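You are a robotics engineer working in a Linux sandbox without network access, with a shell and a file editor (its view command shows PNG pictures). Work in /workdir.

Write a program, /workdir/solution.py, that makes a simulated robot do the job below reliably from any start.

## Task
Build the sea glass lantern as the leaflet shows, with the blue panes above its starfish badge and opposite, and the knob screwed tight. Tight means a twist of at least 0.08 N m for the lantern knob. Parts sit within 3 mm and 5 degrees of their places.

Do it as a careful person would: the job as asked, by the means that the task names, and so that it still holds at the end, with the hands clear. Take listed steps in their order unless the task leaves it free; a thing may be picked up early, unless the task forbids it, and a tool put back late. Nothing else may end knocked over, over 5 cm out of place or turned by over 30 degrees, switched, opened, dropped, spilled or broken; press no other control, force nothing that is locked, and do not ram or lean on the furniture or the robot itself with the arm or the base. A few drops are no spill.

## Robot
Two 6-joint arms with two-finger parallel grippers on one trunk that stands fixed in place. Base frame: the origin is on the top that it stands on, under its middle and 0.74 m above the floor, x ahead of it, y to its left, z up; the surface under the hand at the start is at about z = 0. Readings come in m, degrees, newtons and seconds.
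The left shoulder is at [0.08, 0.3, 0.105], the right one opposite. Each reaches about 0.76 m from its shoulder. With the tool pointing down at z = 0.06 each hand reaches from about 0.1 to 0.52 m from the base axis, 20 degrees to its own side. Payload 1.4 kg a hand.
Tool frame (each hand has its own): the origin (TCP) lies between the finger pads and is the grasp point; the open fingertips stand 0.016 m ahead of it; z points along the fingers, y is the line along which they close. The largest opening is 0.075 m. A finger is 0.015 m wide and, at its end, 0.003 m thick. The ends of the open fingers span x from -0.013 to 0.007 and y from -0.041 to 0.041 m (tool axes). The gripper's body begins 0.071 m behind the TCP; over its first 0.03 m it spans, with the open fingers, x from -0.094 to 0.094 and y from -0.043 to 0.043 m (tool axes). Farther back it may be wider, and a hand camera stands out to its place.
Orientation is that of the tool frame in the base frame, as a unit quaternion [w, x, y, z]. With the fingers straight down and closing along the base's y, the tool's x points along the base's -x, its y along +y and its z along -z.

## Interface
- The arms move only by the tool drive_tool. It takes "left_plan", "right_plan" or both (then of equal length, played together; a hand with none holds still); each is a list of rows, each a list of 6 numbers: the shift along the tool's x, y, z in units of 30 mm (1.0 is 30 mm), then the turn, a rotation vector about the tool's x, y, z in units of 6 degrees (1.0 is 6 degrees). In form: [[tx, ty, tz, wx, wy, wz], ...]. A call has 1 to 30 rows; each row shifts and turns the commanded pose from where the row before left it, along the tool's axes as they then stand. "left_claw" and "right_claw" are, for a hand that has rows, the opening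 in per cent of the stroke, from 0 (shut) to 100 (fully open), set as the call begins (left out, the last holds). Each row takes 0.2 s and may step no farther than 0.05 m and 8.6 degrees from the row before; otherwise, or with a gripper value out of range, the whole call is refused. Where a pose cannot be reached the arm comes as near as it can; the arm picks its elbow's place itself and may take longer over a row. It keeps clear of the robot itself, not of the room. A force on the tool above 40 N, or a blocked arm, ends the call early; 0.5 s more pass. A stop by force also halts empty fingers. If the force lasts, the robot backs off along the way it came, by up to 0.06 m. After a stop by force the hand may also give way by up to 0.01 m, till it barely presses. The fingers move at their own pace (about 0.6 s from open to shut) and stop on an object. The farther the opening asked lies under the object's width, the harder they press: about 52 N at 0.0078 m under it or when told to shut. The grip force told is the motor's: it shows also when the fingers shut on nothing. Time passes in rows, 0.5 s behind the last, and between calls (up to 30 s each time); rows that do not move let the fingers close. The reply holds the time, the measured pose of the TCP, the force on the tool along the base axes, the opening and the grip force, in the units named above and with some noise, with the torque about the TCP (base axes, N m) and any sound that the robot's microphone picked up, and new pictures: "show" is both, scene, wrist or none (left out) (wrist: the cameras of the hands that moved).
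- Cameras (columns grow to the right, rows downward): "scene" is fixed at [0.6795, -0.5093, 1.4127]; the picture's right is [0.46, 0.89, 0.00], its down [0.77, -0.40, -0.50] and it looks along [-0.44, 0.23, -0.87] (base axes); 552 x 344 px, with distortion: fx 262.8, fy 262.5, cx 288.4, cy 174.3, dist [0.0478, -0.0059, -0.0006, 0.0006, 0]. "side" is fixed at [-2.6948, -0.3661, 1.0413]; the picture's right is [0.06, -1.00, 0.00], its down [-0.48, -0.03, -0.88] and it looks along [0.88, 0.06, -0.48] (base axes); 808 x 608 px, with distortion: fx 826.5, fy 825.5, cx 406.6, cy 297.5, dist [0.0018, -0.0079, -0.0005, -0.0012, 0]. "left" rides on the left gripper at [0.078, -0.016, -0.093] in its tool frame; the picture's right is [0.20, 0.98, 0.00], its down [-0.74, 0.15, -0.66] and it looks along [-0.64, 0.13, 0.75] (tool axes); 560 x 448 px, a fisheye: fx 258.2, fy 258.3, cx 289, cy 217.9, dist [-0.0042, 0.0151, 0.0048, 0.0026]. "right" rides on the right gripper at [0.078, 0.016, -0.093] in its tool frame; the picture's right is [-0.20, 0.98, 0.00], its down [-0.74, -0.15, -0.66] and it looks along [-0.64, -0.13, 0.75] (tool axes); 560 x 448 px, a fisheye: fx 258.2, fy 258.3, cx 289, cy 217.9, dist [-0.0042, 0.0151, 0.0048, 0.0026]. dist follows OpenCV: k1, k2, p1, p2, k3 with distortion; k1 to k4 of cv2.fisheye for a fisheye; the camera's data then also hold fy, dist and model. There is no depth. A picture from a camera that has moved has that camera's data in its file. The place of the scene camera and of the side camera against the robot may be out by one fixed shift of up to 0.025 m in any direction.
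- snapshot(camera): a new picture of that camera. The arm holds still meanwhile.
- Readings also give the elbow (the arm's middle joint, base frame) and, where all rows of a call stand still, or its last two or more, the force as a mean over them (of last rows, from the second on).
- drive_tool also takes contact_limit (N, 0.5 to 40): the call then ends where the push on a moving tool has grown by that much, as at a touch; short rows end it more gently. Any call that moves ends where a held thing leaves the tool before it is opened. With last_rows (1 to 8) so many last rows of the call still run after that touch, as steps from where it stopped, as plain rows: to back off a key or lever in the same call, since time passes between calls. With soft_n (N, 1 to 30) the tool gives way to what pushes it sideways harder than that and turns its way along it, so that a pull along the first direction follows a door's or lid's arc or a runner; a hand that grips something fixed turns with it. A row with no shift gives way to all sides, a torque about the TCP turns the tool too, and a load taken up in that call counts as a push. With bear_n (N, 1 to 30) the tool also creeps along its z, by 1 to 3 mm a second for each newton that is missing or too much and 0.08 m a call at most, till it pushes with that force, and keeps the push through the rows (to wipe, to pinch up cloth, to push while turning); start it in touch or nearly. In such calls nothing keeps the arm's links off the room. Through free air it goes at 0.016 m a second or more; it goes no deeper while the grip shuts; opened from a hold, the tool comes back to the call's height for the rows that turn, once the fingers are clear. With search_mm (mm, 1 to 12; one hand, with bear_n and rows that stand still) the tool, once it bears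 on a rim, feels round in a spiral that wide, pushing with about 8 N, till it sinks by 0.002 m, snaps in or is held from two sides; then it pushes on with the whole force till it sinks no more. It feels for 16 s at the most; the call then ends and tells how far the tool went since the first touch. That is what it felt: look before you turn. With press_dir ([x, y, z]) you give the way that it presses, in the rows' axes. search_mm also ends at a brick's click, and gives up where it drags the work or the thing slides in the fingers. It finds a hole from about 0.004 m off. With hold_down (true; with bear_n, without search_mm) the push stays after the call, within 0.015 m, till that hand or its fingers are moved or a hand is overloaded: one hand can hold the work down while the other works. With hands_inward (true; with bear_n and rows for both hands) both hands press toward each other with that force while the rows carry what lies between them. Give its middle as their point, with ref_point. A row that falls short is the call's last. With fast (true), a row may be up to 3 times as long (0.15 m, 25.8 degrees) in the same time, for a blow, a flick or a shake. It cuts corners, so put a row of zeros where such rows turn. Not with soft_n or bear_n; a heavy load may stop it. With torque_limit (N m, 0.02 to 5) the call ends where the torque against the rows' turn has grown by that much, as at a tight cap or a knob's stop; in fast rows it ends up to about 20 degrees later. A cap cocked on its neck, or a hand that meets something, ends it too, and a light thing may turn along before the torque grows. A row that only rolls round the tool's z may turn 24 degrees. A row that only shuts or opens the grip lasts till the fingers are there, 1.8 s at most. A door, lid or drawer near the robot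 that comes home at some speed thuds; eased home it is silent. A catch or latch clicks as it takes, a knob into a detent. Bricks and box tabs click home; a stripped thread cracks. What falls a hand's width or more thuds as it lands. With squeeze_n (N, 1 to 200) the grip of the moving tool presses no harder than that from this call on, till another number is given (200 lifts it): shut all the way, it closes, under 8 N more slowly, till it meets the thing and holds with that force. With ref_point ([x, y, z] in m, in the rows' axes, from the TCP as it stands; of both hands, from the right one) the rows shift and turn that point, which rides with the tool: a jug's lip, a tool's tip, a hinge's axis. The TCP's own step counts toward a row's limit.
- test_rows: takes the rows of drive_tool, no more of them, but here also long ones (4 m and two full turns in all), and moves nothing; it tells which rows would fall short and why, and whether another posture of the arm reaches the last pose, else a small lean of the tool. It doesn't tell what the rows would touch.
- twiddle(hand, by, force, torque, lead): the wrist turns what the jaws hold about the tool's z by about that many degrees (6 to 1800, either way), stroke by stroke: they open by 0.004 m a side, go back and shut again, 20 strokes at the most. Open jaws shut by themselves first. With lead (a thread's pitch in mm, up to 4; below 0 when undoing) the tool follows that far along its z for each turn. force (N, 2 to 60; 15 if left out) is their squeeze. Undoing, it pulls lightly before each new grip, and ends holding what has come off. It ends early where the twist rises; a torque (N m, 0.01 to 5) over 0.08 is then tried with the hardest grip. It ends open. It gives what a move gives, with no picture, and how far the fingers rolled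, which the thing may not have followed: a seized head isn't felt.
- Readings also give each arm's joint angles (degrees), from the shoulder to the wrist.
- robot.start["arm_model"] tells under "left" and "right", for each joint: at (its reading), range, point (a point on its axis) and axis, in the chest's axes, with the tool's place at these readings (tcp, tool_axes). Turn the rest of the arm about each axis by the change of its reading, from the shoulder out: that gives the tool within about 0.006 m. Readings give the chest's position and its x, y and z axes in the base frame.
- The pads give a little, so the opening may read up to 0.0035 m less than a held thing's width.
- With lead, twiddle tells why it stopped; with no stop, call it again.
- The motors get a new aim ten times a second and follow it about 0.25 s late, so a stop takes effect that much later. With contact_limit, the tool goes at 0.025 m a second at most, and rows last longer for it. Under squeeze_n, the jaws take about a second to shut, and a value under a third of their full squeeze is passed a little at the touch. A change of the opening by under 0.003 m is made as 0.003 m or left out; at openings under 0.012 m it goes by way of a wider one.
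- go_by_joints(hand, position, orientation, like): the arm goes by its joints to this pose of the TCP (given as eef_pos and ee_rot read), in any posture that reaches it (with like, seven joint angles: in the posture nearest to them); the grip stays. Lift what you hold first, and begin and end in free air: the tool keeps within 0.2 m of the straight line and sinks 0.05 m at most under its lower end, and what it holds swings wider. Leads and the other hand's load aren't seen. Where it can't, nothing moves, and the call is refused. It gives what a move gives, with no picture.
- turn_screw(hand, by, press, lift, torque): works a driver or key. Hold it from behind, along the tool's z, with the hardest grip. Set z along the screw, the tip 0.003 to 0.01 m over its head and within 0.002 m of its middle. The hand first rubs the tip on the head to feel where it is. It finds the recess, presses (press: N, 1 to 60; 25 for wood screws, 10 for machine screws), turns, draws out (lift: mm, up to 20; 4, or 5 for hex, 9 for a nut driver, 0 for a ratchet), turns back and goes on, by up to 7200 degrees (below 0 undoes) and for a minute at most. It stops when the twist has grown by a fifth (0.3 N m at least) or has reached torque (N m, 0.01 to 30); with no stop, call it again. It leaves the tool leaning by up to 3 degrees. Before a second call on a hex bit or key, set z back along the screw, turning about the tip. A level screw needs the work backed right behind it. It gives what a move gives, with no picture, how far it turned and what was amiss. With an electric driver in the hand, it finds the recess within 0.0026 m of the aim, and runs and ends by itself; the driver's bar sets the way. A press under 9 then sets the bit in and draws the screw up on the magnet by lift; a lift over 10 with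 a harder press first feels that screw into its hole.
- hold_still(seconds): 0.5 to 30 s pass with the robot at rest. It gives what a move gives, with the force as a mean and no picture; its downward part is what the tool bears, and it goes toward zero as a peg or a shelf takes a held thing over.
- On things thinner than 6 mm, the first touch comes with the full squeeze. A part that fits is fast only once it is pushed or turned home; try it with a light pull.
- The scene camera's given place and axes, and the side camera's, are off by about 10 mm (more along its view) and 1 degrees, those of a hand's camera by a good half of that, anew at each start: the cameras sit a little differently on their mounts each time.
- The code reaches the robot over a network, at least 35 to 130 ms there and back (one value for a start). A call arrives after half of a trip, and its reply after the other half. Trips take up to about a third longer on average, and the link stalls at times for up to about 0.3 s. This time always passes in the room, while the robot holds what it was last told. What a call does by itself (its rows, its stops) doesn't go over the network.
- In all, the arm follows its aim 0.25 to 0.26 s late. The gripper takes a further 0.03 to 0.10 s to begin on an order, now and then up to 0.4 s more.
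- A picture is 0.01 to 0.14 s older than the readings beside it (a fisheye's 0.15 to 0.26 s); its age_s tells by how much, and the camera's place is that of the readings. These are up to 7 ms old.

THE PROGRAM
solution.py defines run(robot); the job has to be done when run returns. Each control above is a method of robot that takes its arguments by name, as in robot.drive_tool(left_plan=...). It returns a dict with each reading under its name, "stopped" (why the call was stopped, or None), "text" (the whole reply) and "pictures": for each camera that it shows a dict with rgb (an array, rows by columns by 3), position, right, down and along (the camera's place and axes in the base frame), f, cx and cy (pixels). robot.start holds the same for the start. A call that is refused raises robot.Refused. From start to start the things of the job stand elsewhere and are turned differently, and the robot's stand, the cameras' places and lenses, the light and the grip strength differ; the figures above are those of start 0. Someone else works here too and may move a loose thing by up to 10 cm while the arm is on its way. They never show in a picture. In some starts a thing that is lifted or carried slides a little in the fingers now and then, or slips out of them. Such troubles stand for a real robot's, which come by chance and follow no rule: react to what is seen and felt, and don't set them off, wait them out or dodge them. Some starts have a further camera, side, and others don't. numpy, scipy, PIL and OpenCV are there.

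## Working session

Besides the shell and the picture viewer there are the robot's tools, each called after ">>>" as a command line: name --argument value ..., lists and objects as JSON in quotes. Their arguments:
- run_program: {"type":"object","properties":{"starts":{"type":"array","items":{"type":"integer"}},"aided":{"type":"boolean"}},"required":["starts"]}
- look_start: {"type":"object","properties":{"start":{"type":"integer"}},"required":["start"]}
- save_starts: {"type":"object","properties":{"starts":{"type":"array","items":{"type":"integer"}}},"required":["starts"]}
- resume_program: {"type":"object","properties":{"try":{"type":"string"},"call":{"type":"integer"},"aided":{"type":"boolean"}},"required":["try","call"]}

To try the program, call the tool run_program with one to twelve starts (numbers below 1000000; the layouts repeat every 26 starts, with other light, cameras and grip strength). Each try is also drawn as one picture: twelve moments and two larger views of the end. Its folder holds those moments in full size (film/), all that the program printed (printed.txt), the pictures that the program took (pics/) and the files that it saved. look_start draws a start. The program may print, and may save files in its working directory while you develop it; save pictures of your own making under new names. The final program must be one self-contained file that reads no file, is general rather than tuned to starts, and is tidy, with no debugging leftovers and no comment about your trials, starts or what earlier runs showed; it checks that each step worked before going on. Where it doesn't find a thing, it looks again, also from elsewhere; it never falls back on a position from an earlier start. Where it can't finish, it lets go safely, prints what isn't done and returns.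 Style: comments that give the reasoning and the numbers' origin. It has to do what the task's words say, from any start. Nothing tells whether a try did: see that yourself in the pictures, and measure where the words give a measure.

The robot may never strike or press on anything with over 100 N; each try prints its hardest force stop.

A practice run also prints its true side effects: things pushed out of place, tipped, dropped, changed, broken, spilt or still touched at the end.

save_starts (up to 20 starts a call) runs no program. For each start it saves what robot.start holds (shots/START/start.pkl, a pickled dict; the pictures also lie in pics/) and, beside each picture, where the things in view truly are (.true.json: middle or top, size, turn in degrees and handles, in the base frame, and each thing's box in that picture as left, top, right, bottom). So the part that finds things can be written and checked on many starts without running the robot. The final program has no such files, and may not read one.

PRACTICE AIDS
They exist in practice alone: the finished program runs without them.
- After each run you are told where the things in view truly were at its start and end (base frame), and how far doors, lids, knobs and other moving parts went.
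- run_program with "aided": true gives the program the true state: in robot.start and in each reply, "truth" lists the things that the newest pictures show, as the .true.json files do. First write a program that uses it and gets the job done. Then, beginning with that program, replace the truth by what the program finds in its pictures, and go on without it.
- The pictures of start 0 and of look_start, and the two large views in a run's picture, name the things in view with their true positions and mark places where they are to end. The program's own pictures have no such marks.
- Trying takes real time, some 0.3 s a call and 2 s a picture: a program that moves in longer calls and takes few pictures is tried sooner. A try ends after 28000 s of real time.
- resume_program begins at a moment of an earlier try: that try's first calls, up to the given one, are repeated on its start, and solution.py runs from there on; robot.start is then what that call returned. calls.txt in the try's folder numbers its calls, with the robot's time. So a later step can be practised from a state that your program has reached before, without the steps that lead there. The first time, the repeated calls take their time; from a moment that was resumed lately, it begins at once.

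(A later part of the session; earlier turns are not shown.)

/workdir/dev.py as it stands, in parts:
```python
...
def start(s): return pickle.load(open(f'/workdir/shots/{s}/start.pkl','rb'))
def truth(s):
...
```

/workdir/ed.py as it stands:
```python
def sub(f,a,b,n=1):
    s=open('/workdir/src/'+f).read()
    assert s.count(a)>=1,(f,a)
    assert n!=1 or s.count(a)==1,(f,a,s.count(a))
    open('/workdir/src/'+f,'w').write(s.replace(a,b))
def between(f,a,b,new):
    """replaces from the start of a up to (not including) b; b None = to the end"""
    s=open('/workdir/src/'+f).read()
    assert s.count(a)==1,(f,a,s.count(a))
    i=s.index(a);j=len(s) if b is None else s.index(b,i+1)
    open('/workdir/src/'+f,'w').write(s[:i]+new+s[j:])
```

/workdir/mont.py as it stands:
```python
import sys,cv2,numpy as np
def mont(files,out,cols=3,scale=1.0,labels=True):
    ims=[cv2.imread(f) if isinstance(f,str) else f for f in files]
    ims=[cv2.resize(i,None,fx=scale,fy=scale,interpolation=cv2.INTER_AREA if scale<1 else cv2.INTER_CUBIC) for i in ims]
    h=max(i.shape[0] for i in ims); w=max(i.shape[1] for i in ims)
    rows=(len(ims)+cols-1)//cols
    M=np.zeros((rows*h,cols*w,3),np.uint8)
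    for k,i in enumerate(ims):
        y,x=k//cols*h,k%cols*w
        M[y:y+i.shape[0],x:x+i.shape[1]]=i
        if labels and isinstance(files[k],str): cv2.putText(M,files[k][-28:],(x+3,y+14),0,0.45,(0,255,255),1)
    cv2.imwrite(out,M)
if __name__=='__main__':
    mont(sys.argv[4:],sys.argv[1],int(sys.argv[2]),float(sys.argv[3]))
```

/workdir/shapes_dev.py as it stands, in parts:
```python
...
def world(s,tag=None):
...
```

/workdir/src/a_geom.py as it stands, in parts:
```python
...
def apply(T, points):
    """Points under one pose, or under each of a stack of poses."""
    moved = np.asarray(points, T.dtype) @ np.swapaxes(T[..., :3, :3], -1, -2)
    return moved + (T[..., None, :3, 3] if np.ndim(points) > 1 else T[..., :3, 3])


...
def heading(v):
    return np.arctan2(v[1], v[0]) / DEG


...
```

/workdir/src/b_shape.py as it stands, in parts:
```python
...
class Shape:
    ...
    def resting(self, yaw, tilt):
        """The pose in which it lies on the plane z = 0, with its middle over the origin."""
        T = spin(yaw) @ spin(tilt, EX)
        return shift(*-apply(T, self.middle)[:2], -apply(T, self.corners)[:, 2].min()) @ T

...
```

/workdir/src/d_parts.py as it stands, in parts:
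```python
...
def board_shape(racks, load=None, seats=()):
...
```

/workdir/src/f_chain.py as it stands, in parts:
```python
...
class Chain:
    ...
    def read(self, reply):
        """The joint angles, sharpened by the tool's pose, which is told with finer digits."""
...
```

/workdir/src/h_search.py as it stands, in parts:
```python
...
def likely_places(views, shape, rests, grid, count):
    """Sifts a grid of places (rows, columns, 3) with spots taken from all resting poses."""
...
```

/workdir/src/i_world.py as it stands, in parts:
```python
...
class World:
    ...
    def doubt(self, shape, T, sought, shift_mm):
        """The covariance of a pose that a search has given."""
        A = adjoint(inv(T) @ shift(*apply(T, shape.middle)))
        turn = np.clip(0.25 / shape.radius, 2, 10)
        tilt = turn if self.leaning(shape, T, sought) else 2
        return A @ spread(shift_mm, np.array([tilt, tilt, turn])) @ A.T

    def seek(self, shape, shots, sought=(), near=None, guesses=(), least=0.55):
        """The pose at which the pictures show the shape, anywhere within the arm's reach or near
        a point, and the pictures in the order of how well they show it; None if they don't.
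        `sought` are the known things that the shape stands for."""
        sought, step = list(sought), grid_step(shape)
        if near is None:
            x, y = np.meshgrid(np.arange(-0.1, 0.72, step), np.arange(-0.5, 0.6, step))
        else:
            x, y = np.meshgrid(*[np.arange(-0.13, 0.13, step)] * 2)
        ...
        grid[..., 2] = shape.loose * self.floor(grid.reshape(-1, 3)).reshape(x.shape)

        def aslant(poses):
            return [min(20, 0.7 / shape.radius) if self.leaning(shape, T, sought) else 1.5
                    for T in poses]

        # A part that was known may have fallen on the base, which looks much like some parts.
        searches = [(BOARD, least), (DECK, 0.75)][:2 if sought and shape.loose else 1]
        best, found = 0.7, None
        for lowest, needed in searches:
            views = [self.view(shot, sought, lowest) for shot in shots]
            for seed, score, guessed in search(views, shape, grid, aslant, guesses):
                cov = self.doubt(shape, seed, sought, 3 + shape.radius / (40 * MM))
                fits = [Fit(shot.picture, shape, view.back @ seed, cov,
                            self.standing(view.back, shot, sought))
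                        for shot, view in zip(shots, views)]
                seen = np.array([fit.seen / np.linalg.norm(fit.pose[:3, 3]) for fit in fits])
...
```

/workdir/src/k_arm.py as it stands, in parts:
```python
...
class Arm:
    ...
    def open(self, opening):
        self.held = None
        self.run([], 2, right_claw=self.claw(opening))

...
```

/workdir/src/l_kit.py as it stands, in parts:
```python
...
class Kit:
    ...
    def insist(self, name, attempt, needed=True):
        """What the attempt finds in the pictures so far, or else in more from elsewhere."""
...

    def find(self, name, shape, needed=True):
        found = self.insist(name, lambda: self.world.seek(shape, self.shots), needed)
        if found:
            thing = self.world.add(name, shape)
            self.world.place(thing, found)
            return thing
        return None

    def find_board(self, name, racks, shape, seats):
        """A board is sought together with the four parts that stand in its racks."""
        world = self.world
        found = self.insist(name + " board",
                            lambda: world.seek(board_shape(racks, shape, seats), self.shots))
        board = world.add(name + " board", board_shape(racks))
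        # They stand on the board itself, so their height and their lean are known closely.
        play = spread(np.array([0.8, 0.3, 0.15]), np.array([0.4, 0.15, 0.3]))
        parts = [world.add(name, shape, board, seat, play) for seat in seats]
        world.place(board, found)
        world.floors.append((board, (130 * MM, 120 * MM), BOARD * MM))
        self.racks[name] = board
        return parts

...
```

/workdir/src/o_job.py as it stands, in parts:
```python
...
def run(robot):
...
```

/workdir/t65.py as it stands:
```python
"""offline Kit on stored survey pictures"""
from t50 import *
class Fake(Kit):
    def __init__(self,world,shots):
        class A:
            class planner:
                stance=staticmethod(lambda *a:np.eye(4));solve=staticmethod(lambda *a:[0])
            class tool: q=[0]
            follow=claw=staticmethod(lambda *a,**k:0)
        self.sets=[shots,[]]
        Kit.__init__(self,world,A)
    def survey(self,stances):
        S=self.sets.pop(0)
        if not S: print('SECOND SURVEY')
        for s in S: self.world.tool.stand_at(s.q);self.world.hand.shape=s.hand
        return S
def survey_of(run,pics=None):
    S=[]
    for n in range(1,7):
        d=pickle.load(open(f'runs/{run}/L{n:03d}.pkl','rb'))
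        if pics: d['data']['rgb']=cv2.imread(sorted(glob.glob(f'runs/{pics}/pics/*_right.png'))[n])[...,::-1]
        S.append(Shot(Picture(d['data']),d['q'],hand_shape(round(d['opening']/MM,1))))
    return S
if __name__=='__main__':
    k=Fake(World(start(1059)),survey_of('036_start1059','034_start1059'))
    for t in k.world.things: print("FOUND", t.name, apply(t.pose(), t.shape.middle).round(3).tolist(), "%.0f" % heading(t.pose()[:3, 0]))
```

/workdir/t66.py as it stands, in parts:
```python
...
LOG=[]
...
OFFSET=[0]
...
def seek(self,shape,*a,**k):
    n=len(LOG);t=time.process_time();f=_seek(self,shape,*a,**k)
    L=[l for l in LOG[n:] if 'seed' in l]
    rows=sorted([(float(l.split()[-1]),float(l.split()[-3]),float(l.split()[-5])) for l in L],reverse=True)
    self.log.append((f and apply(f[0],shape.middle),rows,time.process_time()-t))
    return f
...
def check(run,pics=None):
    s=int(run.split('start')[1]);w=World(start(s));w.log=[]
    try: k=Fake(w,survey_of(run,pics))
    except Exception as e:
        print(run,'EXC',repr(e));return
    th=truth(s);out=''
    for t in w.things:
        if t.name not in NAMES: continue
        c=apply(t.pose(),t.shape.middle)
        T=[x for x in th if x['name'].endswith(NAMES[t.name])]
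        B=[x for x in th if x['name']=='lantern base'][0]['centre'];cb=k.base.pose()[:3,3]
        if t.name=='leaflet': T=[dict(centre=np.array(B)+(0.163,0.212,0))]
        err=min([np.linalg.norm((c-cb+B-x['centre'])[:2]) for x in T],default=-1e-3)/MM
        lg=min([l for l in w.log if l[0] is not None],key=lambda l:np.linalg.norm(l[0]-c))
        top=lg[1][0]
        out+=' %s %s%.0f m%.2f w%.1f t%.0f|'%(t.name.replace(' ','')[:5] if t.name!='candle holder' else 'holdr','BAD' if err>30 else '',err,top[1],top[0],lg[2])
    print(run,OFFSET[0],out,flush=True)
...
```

```bash
cd /workdir && cat /tmp/a0.txt /tmp/a1.txt | cut -c1-200
```

```text
032_start208  | [235.   2.]  -45 m0.82 w3.6 (2.7) | [237.   7.]  -46 m0.83 w4.0 (1.6) | [236.   2.]  -46 m0.83 w4.2 (2.1)
032_start211  | [255.   6.]  -46 m0.88 w5.4 (3.2) | [253.   1.]  -46 m0.89 w5.5 (2.3) | [253.   2.]  -47 m0.88 w5.6 (2.8)
032_start218  | [246.   5.]  -44 m0.85 w4.3 (2.1) | [246.   6.]  -46 m0.85 w4.6 (2.2) | [246.   7.]  -46 m0.85 w4.5 (2.2)
032_start224  | [252.   6.]  -45 m0.89 w5.5 (2.8) | [252.   6.]  -45 m0.90 w4.9 (2.4) | [250.   4.]  -45 m0.89 w5.4 (2.4)
032_start227  | [255.   4.]  -46 m0.85 w4.5 (2.3) | [256.   6.]  -45 m0.86 w4.4 (1.5) | [253.   4.]  -46 m0.85 w4.8 (2.2)
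032_start230  | [225. -58.]  -43 m0.90 w5.5 (2.4) | [221. -50.]  -48 m0.91 w5.2 (2.0) | [225. -56.]  -43 m0.90 w5.8 (2.2)
033_start210  | [258.   3.]  -46 m0.86 w4.9 (3.1) | [256.  12.]  -50 m0.82 w4.0 (2.6) | [256.   2.]  -47 m0.85 w4.7 (2.1)
033_start214  | [246.   0.]  -43 m0.88 w5.3 (3.4) | [248.  -2.]  -48 m0.87 w5.5 (2.9) | [248.  -3.]  -46 m0.88 w6.1 (3.0)
033_start216  | [240.  14.]  -44 m0.81 w3.2 (1.9) | [240.  16.]  -45 m0.80 w3.6 (1.5) | [240.  16.]  -44 m0.79 w3.5 (1.7)
033_start220  | [229.  10.]  -44 m0.83 w3.6 (2.1) | [227.  15.]  -40 m0.81 w2.9 (0.7) | [230.   6.]  -45 m0.82 w3.4 (1.5)
033_start222  | [252.   3.]  -46 m0.87 w4.8 (2.2) | [252.   2.]  -47 m0.86 w4.2 (1.7) | [251.   2.]  -46 m0.87 w4.6 (2.1)
033_start225  | [221.  15.]  -43 m0.76 w2.4 (1.7) | [220.  17.]  -45 m0.83 w3.3 (1.0) | [220.  14.]  -44 m0.85 w4.2 (1.1)
036_start1050  | [245.  10.]  -45 m0.90 w5.7 (4.0) | [244.   8.]  -46 m0.90 w6.0 (2.9) | [243.  10.]  -46 m0.90 w6.2 (3.2)
036_start1059  | [251.   7.]  -45 m0.77 w3.5 (2.4) | [250.   7.]  -45 m0.83 w4.2 (2.1) | [250.   5.]  -45 m0.84 w4.7 (2.1)
032_start209  | [252.   8.]  -43 m0.87 w4.6 (2.5) | [250.   8.]  -45 m0.86 w4.2 (1.6) | [250.   7.]  -44 m0.86 w4.4 (2.1)
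032_start212  | [238. -68.]  -45 m0.88 w5.7 (2.3) | [238. -66.]  -48 m0.88 w5.2 (2.4) | [239. -69.]  -46 m0.88 w5.7 (2.5)
032_start219  | [233.  -3.]  -47 m0.86 w4.5 (3.3) | [233.   8.]  -48 m0.86 w4.5 (2.4) | [235.   7.]  -45 m0.86 w4.9 (1.7)
032_start226  | [241.  12.]  -44 m0.86 w4.6 (2.2) | [242.  12.]  -43 m0.87 w5.2 (1.9) | [242.  13.]  -43 m0.86 w5.1 (2.2)
032_start228  | [257.  -0.]  -46 m0.87 w5.2 (2.8) | [256.   1.]  -47 m0.87 w4.9 (2.1) | [255.  -4.]  -47 m0.88 w5.1 (2.6)
032_start233  | [240.  19.]  -42 m0.89 w5.4 (1.6) | [238.  18.]  -43 m0.89 w4.8 (2.2) | [239.  18.]  -42 m0.89 w5.5 (2.4)
033_start213  | [264.   3.]  -48 m0.87 w4.5 (2.5) | [264.   2.]  -48 m0.87 w4.5 (2.2) | [264.   1.]  -48 m0.87 w4.8 (2.4)
033_start215  | [241.   4.]  -46 m0.88 w5.1 (1.4) | [241.   3.]  -47 m0.88 w5.0 (1.7) | [242.   3.]  -47 m0.88 w5.6 (1.7)
033_start217  | [257.  -0.]  -46 m0.86 w4.4 (2.8) | [257.  -1.]  -46 m0.88 w5.2 (2.5) | [258.  -1.]  -45 m0.86 w5.1 (2.6)
033_start221  | [262.   8.]  -47 m0.88 w4.4 (3.2) | [262.   5.]  -46 m0.87 w4.3 (2.0) | [263.   4.]  -46 m0.89 w5.1 (2.0)
033_start223  | [256.  -1.]  -44 m0.90 w4.8 (2.6) | [256.   1.]  -47 m0.90 w4.9 (2.0) | [255.  -1.]  -46 m0.90 w5.4 (2.2)
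033_start244  | [244.   3.]  -45 m0.87 w4.7 (2.7) | [245.   9.]  -47 m0.88 w4.8 (1.5) | [244.   7.]  -45 m0.87 w5.2 (1.7)
036_start1059  | [252.   6.]  -45 m0.84 w4.2 (2.7) | [253.   8.]  -45 m0.83 w4.2 (1.8) | [253.   4.]  -45 m0.84 w4.6 (2.3)
036_start1050  | [247.   9.]  -45 m0.91 w5.7 (3.5) | [246.   7.]  -46 m0.91 w6.1 (3.8) | [245.   6.]  -45 m0.91 w6.6 (3.1)
```

```bash
cd /workdir && python - <<'EOF'
from ed import *
sub('i_world.py',"def seek(self, shape, shots, sought=(), near=None, guesses=(), least=0.55):","def seek(self, shape, shots, sought=(), near=None, guesses=(), least=0.55, enough=0.7):")
sub('i_world.py',"""        `sought` are the known things that the shape stands for.\"\"\"""","""        `sought` are the known things that the shape stands for. A find needs the `least` match
        of its edges, and `enough` worth.\"\"\"""")
sub('i_world.py',"best, found = 0.7, None","best, found = enough, None")
sub('i_world.py',"turn = np.clip(0.25 / shape.radius, 2, 10)","turn = np.clip(0.25 / shape.radius, 2.5, 10)")
sub('l_kit.py',"""    def find(self, name, shape, needed=True):
        found = self.insist(name, lambda: self.world.seek(shape, self.shots), needed)
""","""    def seek(self, shape):
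        \"\"\"A thing in plain sight is worth 2 to 10, and a likeness under 2. So a weak find counts
        only when there is nowhere else to look from.\"\"\"
        return self.world.seek(shape, self.shots, enough=2 if self.surveys else 0.7)

    def find(self, name, shape, needed=True):
        found = self.insist(name, lambda: self.seek(shape), needed)
""")
sub('l_kit.py',"""        found = self.insist(name + " board",
                            lambda: world.seek(board_shape(racks, shape, seats), self.shots))
""","""        found = self.insist(name + " board", lambda: self.seek(board_shape(racks, shape, seats)))
""")
s=open('t66.py').read()
s=s.replace("'BAD' if err>30 else ''","'BAD' if err>(150 if t.name=='leaflet' else 15) else ''").replace("m%.2f w%.1f t%.0f|","m%.2f w%.1f/%.1f|").replace("top[1],top[0],lg[2])","top[1],top[0],lg[1][1][0])")
open('t66.py','w').write(s)
EOF
export OMP_NUM_THREADS=1 OPENBLAS_NUM_THREADS=1
(python t66.py 0 2 0 4 > /tmp/a0.txt 2>&1 & python t66.py 1 2 0 4 > /tmp/a1.txt 2>&1; wait); echo done
```

```text
Still running in the background as job /tmp/bash_jobs.1000/55f4d38e77d4 (pid 18846).
```

```bash
cd /workdir && cat src/k_arm.py src/g_fit.py
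```

```text
# ----------------------------------------------------------------------------------------------
# Driving the right arm.
# ----------------------------------------------------------------------------------------------

class Trouble(Exception):
    """A step did not go as it should."""


class Arm:
    """The joints are springs with dry friction. Rows go on from the pose last commanded, so that
    pose is kept track of, and each joint's command is led by what friction and weight take off."""
    STIFFNESS = np.array([300, 380, 380, 16, 20, 11]) * DEG        # N m per degree (measured)

    def __init__(self, robot, world, planner):
        self.robot, self.world, self.planner = robot, world, planner
        self.chain, self.tool = world.chain, world.tool
        self.aim = self.tool.q.copy()       # the joint angles of the commanded pose
        self.lead = np.zeros(6)             # the part of them that is meant for friction
        self.lag = np.array([0.03, 0.12, 0.04, 0.6, 0.6, 0.6])     # degrees that friction takes
        self.droop = np.zeros(6)            # and that weight adds; both are learnt on the way
        self.reply = robot.start
        self.held, self.grasp = None, 0.0   # the thing in the fingers, and their opening on it

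    @property
    def opening(self):
        return self.reply["right_grip_width"]

    @property
    def load(self):
        return self.held and (self.held.shape, self.held.local)

    def take(self, reply):
        self.reply = reply
        self.world.note(reply)

    def send(self, rows, **options):
        try:
            self.take(self.robot.drive_tool(right_plan=np.round(rows, 5).tolist(), **options))
        except self.robot.Refused as refusal:
            self.relax()
            raise Trouble(f"a move was refused ({refusal})") from None
        debug_call(self, rows, options)
        stopped = self.reply["stopped"]
        # Friction and a light push leave a large joint under 2 degrees off its aim.
        if not stopped and np.abs(self.tool.q - self.aim)[:3].max() > 3.5:
            stopped = "the arm fell short of its aim"
        if stopped:
            self.relax()
            self.take(self.robot.hold_still(seconds=1))     # fingers that lost their load shut
            debug_call(self, [], {"hold": 1})
        if self.held and self.opening < self.grasp / 2:
            thing, self.held = self.held, None
            self.world.lose(thing)
            raise Trouble(f"the {thing.name} slipped out of the fingers")
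        if stopped:
            raise Trouble(stopped)

    def anchor(self):
        """Rows are relative, so the pose commanded drifts off the one kept track of, by some 2 mm
        in 50 calls. An absolute order sets it anew."""
        T, like = self.chain.links(self.aim)[0], np.array(self.reply["right_joint angles"])
        like[self.chain.used] = self.aim
        x, y, z, w = Rotation.from_matrix(T[:3, :3]).as_quat()
        with suppress(self.robot.Refused):
            self.take(self.robot.go_by_joints(hand="right", position=T[:3, 3].tolist(),
                                              orientation=[w, x, y, z], like=like.tolist()))
            debug_call(self, [], {"sync": 1})

    def relax(self):
        """Commands the pose at which the arm stands, so that it presses on nothing."""
        self.aim, self.lead = self.tool.q.copy(), np.zeros(6)
        self.anchor()

    def run(self, aims, rest=0, **options):
        """Commands these joint angles, one for each row, and then stands for some rows. A call
        takes 30 rows, in units of 30 mm and 6 degrees."""
        poses = self.chain.links(np.vstack([self.aim, *aims]))[0]
        rows = [to_twist(inv(a) @ b) / np.repeat([30 * MM, 6 * DEG], 3)
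                for a, b in zip(poses, poses[1:])] + [np.zeros(6)] * rest
        for first in range(0, len(rows), 30):
            if len(aims):
                self.aim = aims[min(first + 30, len(aims)) - 1]
            last = first + 30 >= len(rows)
            self.send(rows[first:first + 30],
                      **{k: v for k, v in options.items() if last or k != "show"})

    def follow(self, route, pace=35 * MM, rest=1, touching=False, wait=0, **options):
        """Goes along straight lines in joint space, by this much for each row, and by less than
        the 8.6 degrees that a row may turn."""
        aims, at = [self.aim] * (1 + wait), self.tool.q
        for goal in route:
            move, at = goal - at, goal
            self.lead = np.where(np.abs(move) > 0.1, self.lag * np.sign(move),
                                 self.lead.clip(-0.6 * self.lag, 0.6 * self.lag))
            ends = aims[-1], goal + self.lead - self.droop
            way = self.chain.links(np.linspace(*ends, 9))[0]
            steps = np.array([to_twist(inv(a) @ b) for a, b in zip(way, way[1:])])
            count = 8 * max(np.linalg.norm(steps[:, :3], axis=1).max() / pace,
                            np.linalg.norm(steps[:, 3:], axis=1).max() / min(7.5 * DEG, pace / 0.2))
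            aims += list(np.linspace(*ends, int(max(count, np.abs(move).max() / 10)) + 2)[1:])
        self.run(aims[1:], rest, **options)
        if not touching:
            miss = (np.abs(move) > 0.5) * (self.tool.q - at).clip(-0.3, 0.3)
            debug_trail(self, move, pace)
            self.droop += 0.25 * miss
            self.lag[3:] = (self.lag - 0.08 * miss * np.sign(move))[3:].clip(0.2, 1)

    def straight(self, goals, step=10 * MM):
        """The joint angles along straight lines through poses of the tool."""
        start, poses = self.tool.pose(), []
        for goal in np.reshape(goals, (-1, 4, 4)):
            twist = to_twist(inv(start) @ goal)
            count = int(max(np.linalg.norm(twist[:3]) / step, np.linalg.norm(twist[3:]) / (4 * DEG)))
            poses += [blend(start, goal, (k + 1) / (count + 1)) for k in range(count + 1)]
            start = goal
        route = [self.tool.q]
        for T in poses:
            route.append(self.planner.nearest(T, route[-1]))
            miss = to_twist(inv(T) @ self.tool.pose_at(route[-1]))
            if np.linalg.norm(miss[:3]) > 2 * MM or np.linalg.norm(miss[3:]) > 6 * DEG:
                raise Trouble("the arm cannot go straight there")
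        return route[1:]

    def slide(self, goals, pace=12 * MM, **options):
        self.follow(self.straight(goals, pace), 1.2 * pace, **options)

    def nudge(self, point, step, rest=3, **options):
        """Shifts a point that rides on the tool with the three large joints alone, which follow
        to 0.5 mm, while friction holds the wrist."""
        q = self.tool.q
        move = np.linalg.solve(self.planner.lever(q, apply(inv(self.tool.pose()), point))[1], step)
        lead = np.r_[np.where(np.abs(move) > 0.05, self.lag[:3] * np.sign(move), self.lead[:3]), 0, 0, 0]
        goal = np.r_[self.aim[:3] + move + (lead - self.lead)[:3], (q - self.droop)[3:]]
        self.lead = lead
        count = int(np.linalg.norm(step) / (2 * MM)) + 1
        self.run(np.linspace(self.aim, goal, count + 1)[1:], rest, **options)

    def strain(self, q, force):
        """By how many degrees the joints give way when the tool pushes with a force."""
        J = self.chain.jacobian(q + self.tool.bend(q), self.tool.mount)[1]
        return J[:3].T @ force / DEG / self.STIFFNESS

    def travel(self, goal, opening=None, **options):
        """Goes to joint angles by a free way; empty fingers take the opening on the way."""
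        self.anchor()
        wide = max(self.opening, opening or 0)
        for margin in (20 * MM, 10 * MM):
            route = self.planner.path(self.tool.q, goal, wide, self.load, margin)
            if route is not None:
                break
        else:
            raise Trouble("no free way")
        if opening is not None:
            options["right_claw"] = self.claw(opening)
        self.follow(route, **options)

    def claw(self, opening):
        return float(np.clip(100 * opening / STROKE, 0, 100))

    def open(self, opening):
        self.held = None
        self.run([], 2, right_claw=self.claw(opening))

    def shut(self, squeeze):
        self.run([], 6, right_claw=0, squeeze_n=squeeze)

    def look(self, *doubted):
        """Learns from the picture of the last call, or from a new one."""
        if "right" not in (self.reply.get("pictures") or {}):
            self.run([], 2, show="wrist")
        shot = self.world.shot(self.reply)
        self.world.observe(shot, doubted)
        debug_look(self, shot)
        return shot


# ----------------------------------------------------------------------------------------------
# Fitting a shape's edges to a picture.
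# ----------------------------------------------------------------------------------------------

class Outline:
    """The edge points of a shape that a picture shows, with the shape at pose T in the camera's
    axes and `others` (shape, pose) standing in the way."""

    def __init__(self, picture, shape, T, others):
        eye = inv(T)[:3, 3]
        points, tangents, dark, line = shape.edges(eye)
        X = apply(T, points)
        keep = np.flatnonzero(picture.at(picture.valid, picture.project(X)))
        keep = keep[shape.shows(eye, points[keep], line[keep])]
        for other, place in others:
            if len(keep):
                back = inv(place)
                keep = keep[~other.hides(back[:3, 3], apply(back, X[keep]), 0.4 * MM)]
        pixels = picture.project(X[keep])
        # Pixels per metre along each of the shape's axes.
        slope = np.stack([picture.project(X[keep] + 1e-6 * T[:3, k]) - pixels
                          for k in range(3)], 2) / 1e-6
        along = (slope @ tangents[keep, :, None])[..., 0]
        scale = picture.focal[0] / np.linalg.norm(X[keep], axis=1)
        sideways = np.linalg.norm(along, axis=1) > 0.3 * scale      # not seen end on
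        keep, slope, along = keep[sideways], slope[sideways], unit(along[sideways])
        self.points, self.tangents, self.line = points[keep], tangents[keep], line[keep]
        self.pixels, self.normals = pixels[sideways], np.c_[-along[:, 1], along[:, 0]]
        across = (self.normals[:, None] @ slope)[:, 0]
        self.dark = np.sign((across * dark[keep]).sum(1))
        self.slope = np.c_[across, np.cross(self.points, across)]     # pixels per twist
        # The points of one edge share their errors, so a long edge counts as a few points.
        self.weight = (3 / np.maximum(np.bincount(self.line)[self.line], 3)) ** 0.7
        # Two edges side by side blur into one, which lies at neither's place.
        apart = self.pixels[:, None] - self.pixels
        self.crowded = ((self.line[:, None] != self.line)
                        & (np.abs(self.normals @ self.normals.T) > 0.95)
                        & (np.abs(apart @ self.normals[..., None])[..., 0] < 3)
                        & (np.abs(apart @ along[..., None])[..., 0] < 7)).any(1)
        self.blur = np.hypot(np.where(self.crowded, 1.1, 0.5), 0.2 * MM * scale[sideways])


def align(A, peaks, strength, weight, blur, starts, rounds):
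    """Finds the step u, a priori normal with unit spread, that brings the edge points (moved by
    A @ u pixels) onto peaks. All starts are drawn toward their nearest peaks, each round with
    less added blur and fewer starts left."""
    u = starts
    for extra, count in rounds:
        width = np.hypot(blur, extra).astype(np.float32)
        miss = (peaks - (u @ A.T).astype(np.float32)[..., None]) / width[:, None]
        like = strength * np.exp(-0.5 * np.minimum(miss * miss, 50))
        score = np.log(1 + like.max(2) / 0.1) @ weight - 0.5 * (u * u).sum(1)
        best = np.argsort(-score)[:count]
        like = like[best]
        total = like.sum(2) + 1e-12
        aim = (like * peaks).sum(2) / total
        w = weight * total / (total + 0.1) * np.minimum(total * 3, 1) / width ** 2
        info = (A.T * w[:, None]) @ A
        pull = (w * aim) @ A
        u = np.linalg.solve(info + np.eye(6), pull[..., None])[..., 0]
    return u[0], score[best[0]], w[0], aim[0], total[0]


class Fit:
    """The pose near `expected` (covariance cov) at which the shape's edges match the picture.
    match: the share of edge points found, 0.8 or more at the right pose and about 0.4 by chance,
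    so the limits set on it lie between; score: the evidence for this pose."""

    def __init__(self, picture, shape, expected, cov, others):
        values, vectors = np.linalg.eigh(cov)
        root = vectors * np.sqrt(np.maximum(values, 0))
        random = np.random.default_rng(0)
        self.shape, self.pose = shape, expected
        self.match = self.score = self.seen = 0.0
        u, share, last = np.zeros(6), 1.0, False
        while True:
            outline = Outline(picture, shape, self.pose, others)
            if len(outline.pixels) < 6:
                return
            A = outline.slope @ root
            doubt = share * np.percentile(np.linalg.norm(A, axis=1), 80)        # pixels
            peaks, strength = picture.peaks(outline.pixels, outline.normals, outline.dark,
                                            int(np.clip(3 * doubt + 2, 4, 30)))
            starts = u + share * 1.3 * random.normal(size=(int(min(100 * doubt, 700)) + 1, 6))
            starts[0] = u
            rounds = [(doubt / 2, 40), (doubt / 3, 30), (doubt / 5, 15), (doubt / 8, 8),
                      (doubt / 16, 3), (doubt / 16, 1)]
            u, score, w, aim, found = align(A, peaks + (A @ u).astype(np.float32)[:, None], strength,
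                                            outline.weight, outline.blur, starts, rounds)
            self.pose = expected @ from_twist(root @ u)
            if last:
                break
            last = doubt < 4
            share *= 0 if last else 0.3
        self.outline, self.step, self.score = outline, root @ u, score
        debug_misses(self, np.where(found > 0.02, aim - A @ u, np.nan))
        self.seen = outline.weight.sum()
        self.match = np.minimum(found * 3, 1) @ outline.weight / self.seen
        self.info = (outline.slope.T * w) @ outline.slope
        self.pull = (w * aim) @ outline.slope

    def lever(self):
        """By how many pixels a degree of turn about z shifts the edges, all taken together."""
        return np.sqrt(self.outline.slope[:, 5] ** 2 @ self.outline.weight) * DEG

    def teach(self, belief, gain):
        """Passes the fit on, allowing for faults of the shape, the lens and the linear model."""
        floor = spread(0.12 * self.shape.rough + 0.03 * np.linalg.norm(self.step[:3]) / MM,
                       0.08 * self.shape.rough + 0.03 * np.linalg.norm(self.step[3:]) / DEG)
        soften = np.linalg.inv(np.eye(6) + self.info @ floor)
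        belief.learn(gain, soften @ self.info, soften @ self.pull)
```

```bash
cd /workdir && cat /tmp/a0.txt /tmp/a1.txt | wc -l; cat /tmp/a0.txt /tmp/a1.txt | grep -E "BAD|SECOND|EXC" | cut -c1-260; python - <<'EOF'
import re,collections
D=collections.defaultdict(list)
for l in open('/tmp/a0.txt').read().split('\n')+open('/tmp/a1.txt').read().split('\n'):
    for n,e,m,w,w2 in re.findall(r'(\w+) (?:BAD)?(\d+) m([\d.]+) w([\d.]+)/([\d.]+)',l): D[n].append((int(e),float(m),float(w),float(w2)))
import numpy as np
for n,v in D.items():
    v=np.array(v);print(n,len(v),'err max',v[:,0].max(),'match min',v[:,1].min(),'worth min',v[:,2].min(),'ratio max %.2f'%(v[:,3]/v[:,2]).max())
EOF
```

```text
59
SECOND SURVEY
032_start218 EXC Trouble('the knob is not to be seen')
SECOND SURVEY
033_start222 0  base 0 m0.91 w4.1/0.7| leafl BAD210 m1.00 w1.9/1.7| roof 6 m0.92 w7.4/0.4| topfr 4 m0.96 w7.6/0.8| paneb 5 m0.87 w4.2/2.3| postb 5 m0.89 w7.9/4.1| holdr 5 m0.91 w3.2/2.5| candl 4 m0.96 w4.4/0.7| knob 5 m0.97 w5.1/1.6|
SECOND SURVEY
032_start218 EXC Trouble('the knob is not to be seen')
base 54 err max 0.0 match min 0.88 worth min 1.3 ratio max 0.23
leafl 54 err max 210.0 match min 0.95 worth min 1.9 ratio max 0.89
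roof 54 err max 14.0 match min 0.83 worth min 5.2 ratio max 0.68
topfr 54 err max 11.0 match min 0.93 worth min 6.6 ratio max 0.18
paneb 54 err max 14.0 match min 0.79 worth min 2.8 ratio max 0.66
postb 54 err max 14.0 match min 0.8 worth min 5.0 ratio max 0.88
holdr 54 err max 13.0 match min 0.88 worth min 2.7 ratio max 0.93
candl 54 err max 9.0 match min 0.91 worth min 3.2 ratio max 0.97
knob 54 err max 12.0 match min 0.86 worth min 2.2 ratio max 1.00
```

```bash
cd /workdir && cat > t69.py <<'EOF'
from t66 import *
import dev
def go(run,seed,which):
    OFFSET[0]=seed;LOG.clear();calls=[]
    _s=dev.search
    def spy(views,shape,grid,aslant,guesses):
        r=list(_s(views,shape,grid,aslant,guesses));calls.append((views,shape,grid,aslant))
        if which(shape): print([(apply(T,shape.middle).round(3).tolist(),round(heading(T[:3,0])),round(float(sc),2)) for T,sc,_ in r])
        return r
    dev.search=spy
    s=int(run.split('start')[1]);w=World(start(s));w.log=[]
    try: k=Fake(w,survey_of(run))
    except Trouble as e: print(e)
    dev.search=_s
    return w,calls
if __name__=='__main__':
  if sys.argv[1]=='a':
    w,calls=go('032_start218',0,lambda s:s.radius<0.022)
    print([t for t in truth(218) if 'knob' in t['name']][:1],[l[1] for l in w.log[-2:]])
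    views,shape,grid,aslant=calls[-1]
    c=np.array([t for t in truth(218) if 'knob' in t['name']][0]['centre'])
    rests = np.array([shape.resting(yaw, tilt) for tilt in shape.tilts for yaw in np.arange(0, max(shape.period, 1) if tilt % 180 == 0 else 360, 22.7)])
    for seed in range(6):
        OFFSET[0]=seed
        places=likely_places(views,shape,rests,grid,100000);d=np.linalg.norm((places-c)[:,:2],axis=1)
        print(seed,len(rests),'rank',np.flatnonzero(d<0.012)[:4])
    pickle.dump((views,shape,grid,c),open('/tmp/k218.pkl','wb'))
  else:
    w,calls=go('033_start222',0,lambda s:s.rough==25)
    w,calls=go('033_start222',4,lambda s:s.rough==25)
EOF
export OMP_NUM_THREADS=1 OPENBLAS_NUM_THREADS=1; (python t69.py a > /tmp/a0.txt 2>&1 & python t69.py b > /tmp/a1.txt 2>&1; wait); cat /tmp/a0.txt /tmp/a1.txt;  python mont.py v/a.jpg 3 0.5 runs/032_start218/L00[1-6].jpg
```

```text
[([0.038, -0.008, 0.018], -6, 0.24), ([0.044, 0.207, 0.017], 8, 0.21), ([0.028, -0.033, 0.022], 49, 0.21), ([0.036, -0.021, 0.02], 44, 0.2), ([0.046, 0.208, 0.014], 44, 0.2)]
SECOND SURVEY
[([0.038, -0.008, 0.018], -6, 0.24), ([0.044, 0.207, 0.017], 8, 0.21), ([0.028, -0.033, 0.022], 49, 0.21), ([0.036, -0.021, 0.02], 44, 0.2), ([0.046, 0.208, 0.014], 44, 0.2)]
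the knob is not to be seen
[{'name': 'lantern knob', 'centre': [0.407, -0.398, 0.016], 'size': [0.028, 0.028, 0.031], 'yaw': -76.0, 'tilt': 180, 'foot_top_z': [0.0, 0.031]}] [[(0.69, 0.79, 0.2), (0.6, 0.68, 0.24), (0.31, 0.61, 0.21), (0.08, 0.44, 0.2), (0.04, 0.36, 0.21)], [(0.69, 0.79, 0.2), (0.6, 0.68, 0.24), (0.31, 0.61, 0.21), (0.08, 0.44, 0.2), (0.04, 0.36, 0.21)]]
0 50 rank [9112 9113 9114 9115]
1 50 rank [240 245 246 251]
2 50 rank [ 246  249 9105 9106]
3 50 rank [  28   37   41 9121]
4 50 rank [40 41 42 45]
5 50 rank [20 21 24 33]
[([0.732, 0.167, 0.134], 132, 0.37), ([0.736, 0.148, 0.136], 135, 0.37), ([0.693, 0.109, 0.136], 137, 0.37), ([0.765, 0.131, 0.134], 114, 0.36), ([0.733, 0.126, 0.134], 143, 0.36), ([0.773, 0.14, 0.138], 152, 0.35)]
SECOND SURVEY
[([0.732, 0.167, 0.134], 132, 0.37), ([0.736, 0.148, 0.136], 135, 0.37), ([0.693, 0.109, 0.136], 137, 0.37), ([0.765, 0.131, 0.134], 114, 0.36), ([0.733, 0.126, 0.134], 143, 0.36), ([0.773, 0.14, 0.138], 152, 0.35)]
[([0.676, 0.085, 0.133], 144, 0.38), ([0.761, 0.099, 0.136], 120, 0.37), ([0.596, 0.012, 0.134], -50, 0.36), ([0.744, 0.076, 0.137], 149, 0.36), ([0.779, 0.128, 0.136], 125, 0.35), ([0.784, 0.173, 0.137], 156, 0.35)]
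```

View /workdir/v/a.jpg

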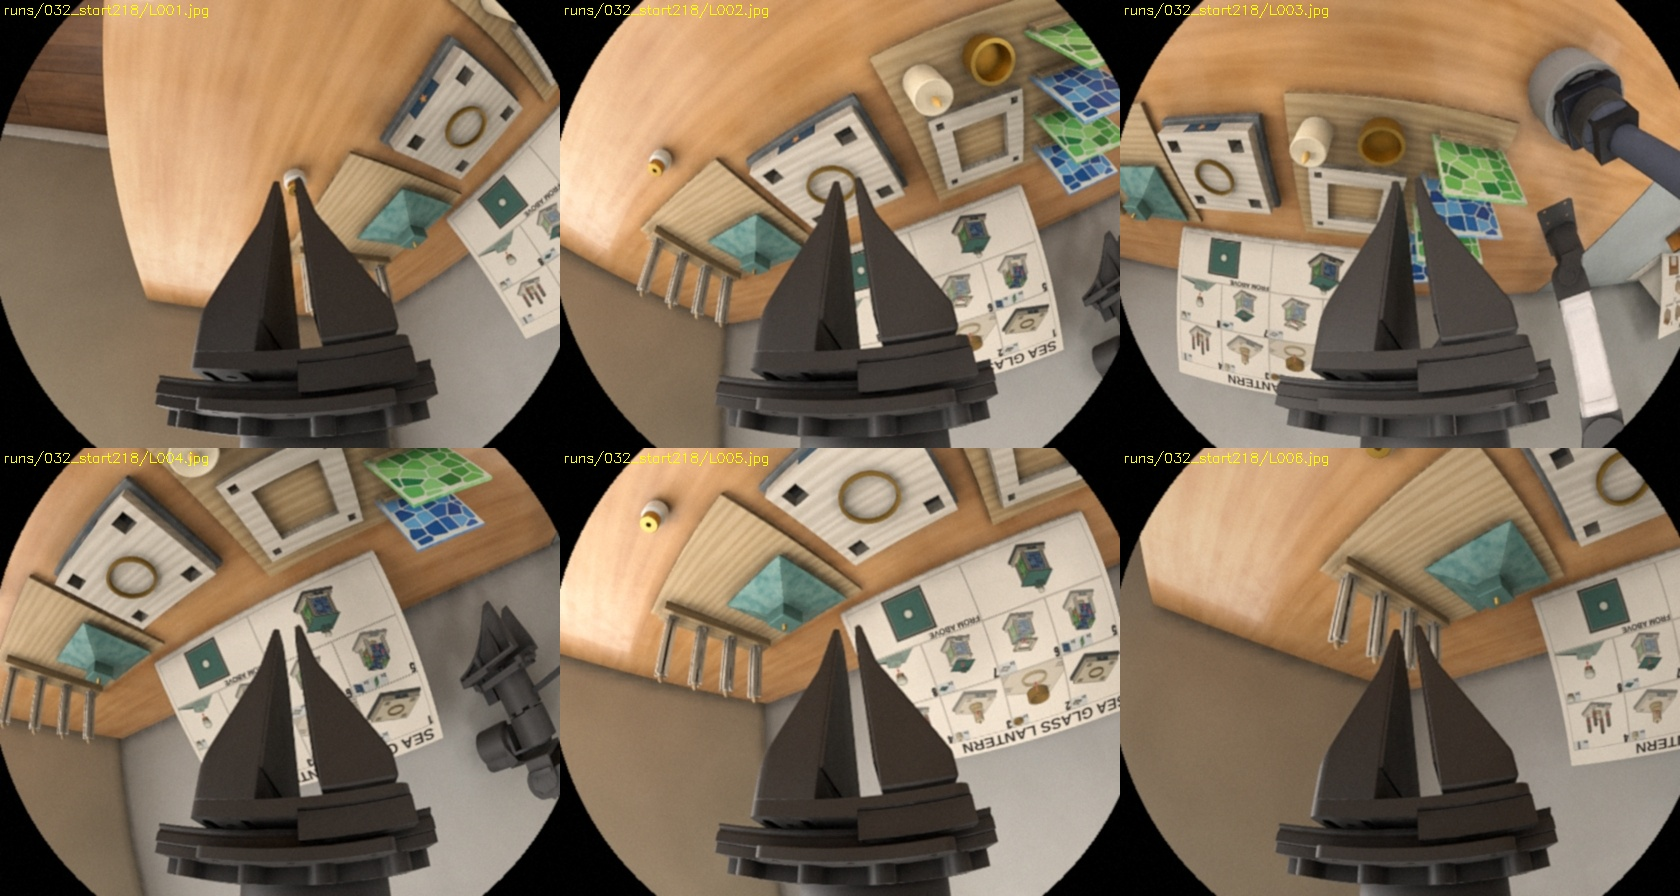

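```bash
cd /workdir && sed -n 1,135p src/b_shape.py && python - <<'EOF'
import cv2
a=cv2.imread('shots/3/pics/000_scene.png');b=cv2.imread('start0/pics/000_side.png')
cv2.imwrite('v/a.png',cv2.resize(a,None,fx=2,fy=2,interpolation=cv2.INTER_CUBIC))
EOF
```

```text
# ----------------------------------------------------------------------------------------------
# Shapes: convex solids (for hiding and for collisions) and edges (to be matched in pictures).
# ----------------------------------------------------------------------------------------------

CORNERS = ((1, 1), (-1, 1), (-1, -1), (1, -1))


class Shape:
    """Built from measures in mm, kept in m. `dark` is the side of an edge known to be darker."""

    def __init__(self, paint="pale", period=90, tilts=(0,), rough=1):
        self.paint = paint              # the colour of the solids added next
        self.period = period            # the turn about z after which it looks the same; 0: round
        self.tilts = tilts              # the turns about x at which it can rest on a table
        self.rough = rough              # how much less exact than usual its measures are
        self.solids = []                # (convex hull, colour)
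        self.mantles = []               # round walls, whose outline depends on the view
        self.points, self.tangents, self.dark = (np.zeros((0, 3)) for _ in range(3))
        self.line = np.zeros(0, int)    # which edge each point belongs to
        self.lines = 0
        self.blunt = []                 # the edges that show only where they bound the shape
        self.glossy = False
        self.stripes = None             # see `stripe`

    def solid(self, corners):
        self.solids.append((ConvexHull(np.array(corners, float) * MM), self.paint))

    def block(self, x, y, z):
        self.solid([(a, b, c) for a in x for b in y for c in z])

    def drum(self, *rims):
        """A convex round solid through rims given as (radius, z)."""
        a = np.arange(16) * np.pi / 8
        self.solid([(r * np.cos(t), r * np.sin(t), z) for r, z in rims for t in a])

    def tube(self, inner, outer, z):
        for k in range(8):
            a = (k + np.array([0, 0.5, 1])) * np.pi / 4
            wall = [(outer, t) for t in a] + [(inner / np.cos(np.pi / 8), t) for t in a[::2]]
            self.solid([(r * np.cos(t), r * np.sin(t), h) for r, t in wall for h in z])

    def _add(self, points, tangents, dark):
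        self.points = np.vstack([self.points, points * MM])
        self.tangents = np.vstack([self.tangents, np.broadcast_to(unit(tangents), points.shape)])
        self.dark = np.vstack([self.dark, np.broadcast_to(dark, points.shape)])
        self.line = np.r_[self.line, np.full(len(points), self.lines)]
        self.lines += 1

    def edge(self, a, b, count, dark=(0, 0, 0)):
        a, b = np.array(a, float), np.array(b, float)
        share = (np.arange(count) + 1.0) / (count + 1)
        self._add(a + share[:, None] * (b - a), b - a, np.array(dark, float))

    def square(self, half, z, count, at=(0, 0), dark=0):
        """The four sides of a level square; dark is +1 for darker inside, -1 for outside."""
        for k in range(4):
            out, side = rot(EZ * k * np.pi / 2)[:, :2].T
            middle = np.array([*at, z]) + half * out
            self.edge(middle - half * side, middle + half * side, count, -dark * out)

    def rectangle(self, x, y, z):
        for k in (0, 1):
            self.edge((x[0], y[k], z), (x[1], y[k], z), int(x[1] - x[0]) // 12 + 1)
            self.edge((x[k], y[0], z), (x[k], y[1], z), int(y[1] - y[0]) // 12 + 1)

    def uprights(self, half, z, count):
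        for x, y in CORNERS:
            self.edge((x * half, y * half, z[0]), (x * half, y * half, z[1]), count)

    def circle(self, radius, z, count, dark=0):
        for a in np.split(np.arange(count) * 2 * np.pi / count, 4):
            out = np.c_[np.cos(a), np.sin(a), 0 * a]
            self._add(radius * out + z * EZ, np.cross(EZ, out), -dark * out)

    def shoulder(self, radius, z, count):
        self.circle(radius, z, count)
        self.blunt += range(self.lines - 4, self.lines)

    def mantle(self, low, high, count):
        """The wall between two rims, each (radius, z)."""
        self.mantles.append((np.array(low) * MM, np.array(high) * MM, count))

    def stripe(self, length, radius, z, half, count, dark=False):
        """A body of this length looks the same end for end, but for a narrow stripe between two
        heights. For each of some sides that it is seen from: rows of points on it and beside it."""
        self.flip, self.dark_stripe = shift(z=length * MM) @ spin(180, EX), dark
        rows = MM * np.array([[(radius, y, h) for h in np.linspace(*z, 4)] for y in (-half, 0, half)])
        self.stripes = {k * 360 / count: apply(spin(k * 360 / count), rows) for k in range(count)}

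    def include(self, other, T):
        """Adds another shape's solids and straight edges, at pose T."""
        self.solids += [(ConvexHull(apply(T, hull.points)), paint) for hull, paint in other.solids]
        for k in range(other.lines):
            on = other.line == k
            self._add(apply(T, other.points[on]) / MM, other.tangents[on] @ T[:3, :3].T,
                      other.dark[on] @ T[:3, :3].T)

    def finish(self):
        """Packs the solids' planes into arrays, padded with planes that cut nothing."""
        planes = [np.unique(hull.equations.round(7), axis=0) for hull, _ in self.solids]
        self.normals = np.zeros((len(planes), max(map(len, planes)), 3), np.float32)
        self.offsets = np.ones(self.normals.shape[:2], np.float32)
        for k, own in enumerate(planes):
            self.normals[k, :len(own)], self.offsets[k, :len(own)] = own[:, :3], -own[:, 3]
        self.corners = np.vstack([hull.points for hull, _ in self.solids])
        self.low, self.high = self.corners.min(0), self.corners.max(0)
        self.middle = (self.low + self.high) / 2
        self.radius = np.linalg.norm(self.corners - self.middle, axis=1).max()
        self.loose = self.radius < 0.1      # a part, not the base, a board or the leaflet
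        return self

    @cached_property
    def skin(self):
        """Points strewn evenly over the surface, with their normals and colours."""
        triangles = np.vstack([hull.points[hull.simplices] for hull, _ in self.solids])
        normals = np.vstack([hull.equations[:, :3] for hull, _ in self.solids])
        paints = np.concatenate([[list(COLOURS).index(paint)] * hull.nsimplex
                                 for hull, paint in self.solids])
        sides = triangles[:, 1:] - triangles[:, :1]
        area = np.linalg.norm(np.cross(sides[:, 0], sides[:, 1]), axis=1)
        random = np.random.default_rng(0)
        k = random.choice(len(area), 3000, p=area / area.sum())
        points = (random.dirichlet((1, 1, 1), len(k))[:, None] @ triangles[k])[:, 0]
        bare = self.distance(points + 0.2 * MM * normals[k]) > 0
        return points[bare], normals[k][bare], paints[k][bare]

    @cached_property
    def cloud(self):
        """Corners and surface points some 6 mm apart, to be tested against other shapes."""
        points = np.vstack([self.corners, self.points, self.skin[0]])
        return points[np.unique(np.floor(points / (6 * MM)), axis=0, return_index=True)[1]]

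    def resting(self, yaw, tilt):
```

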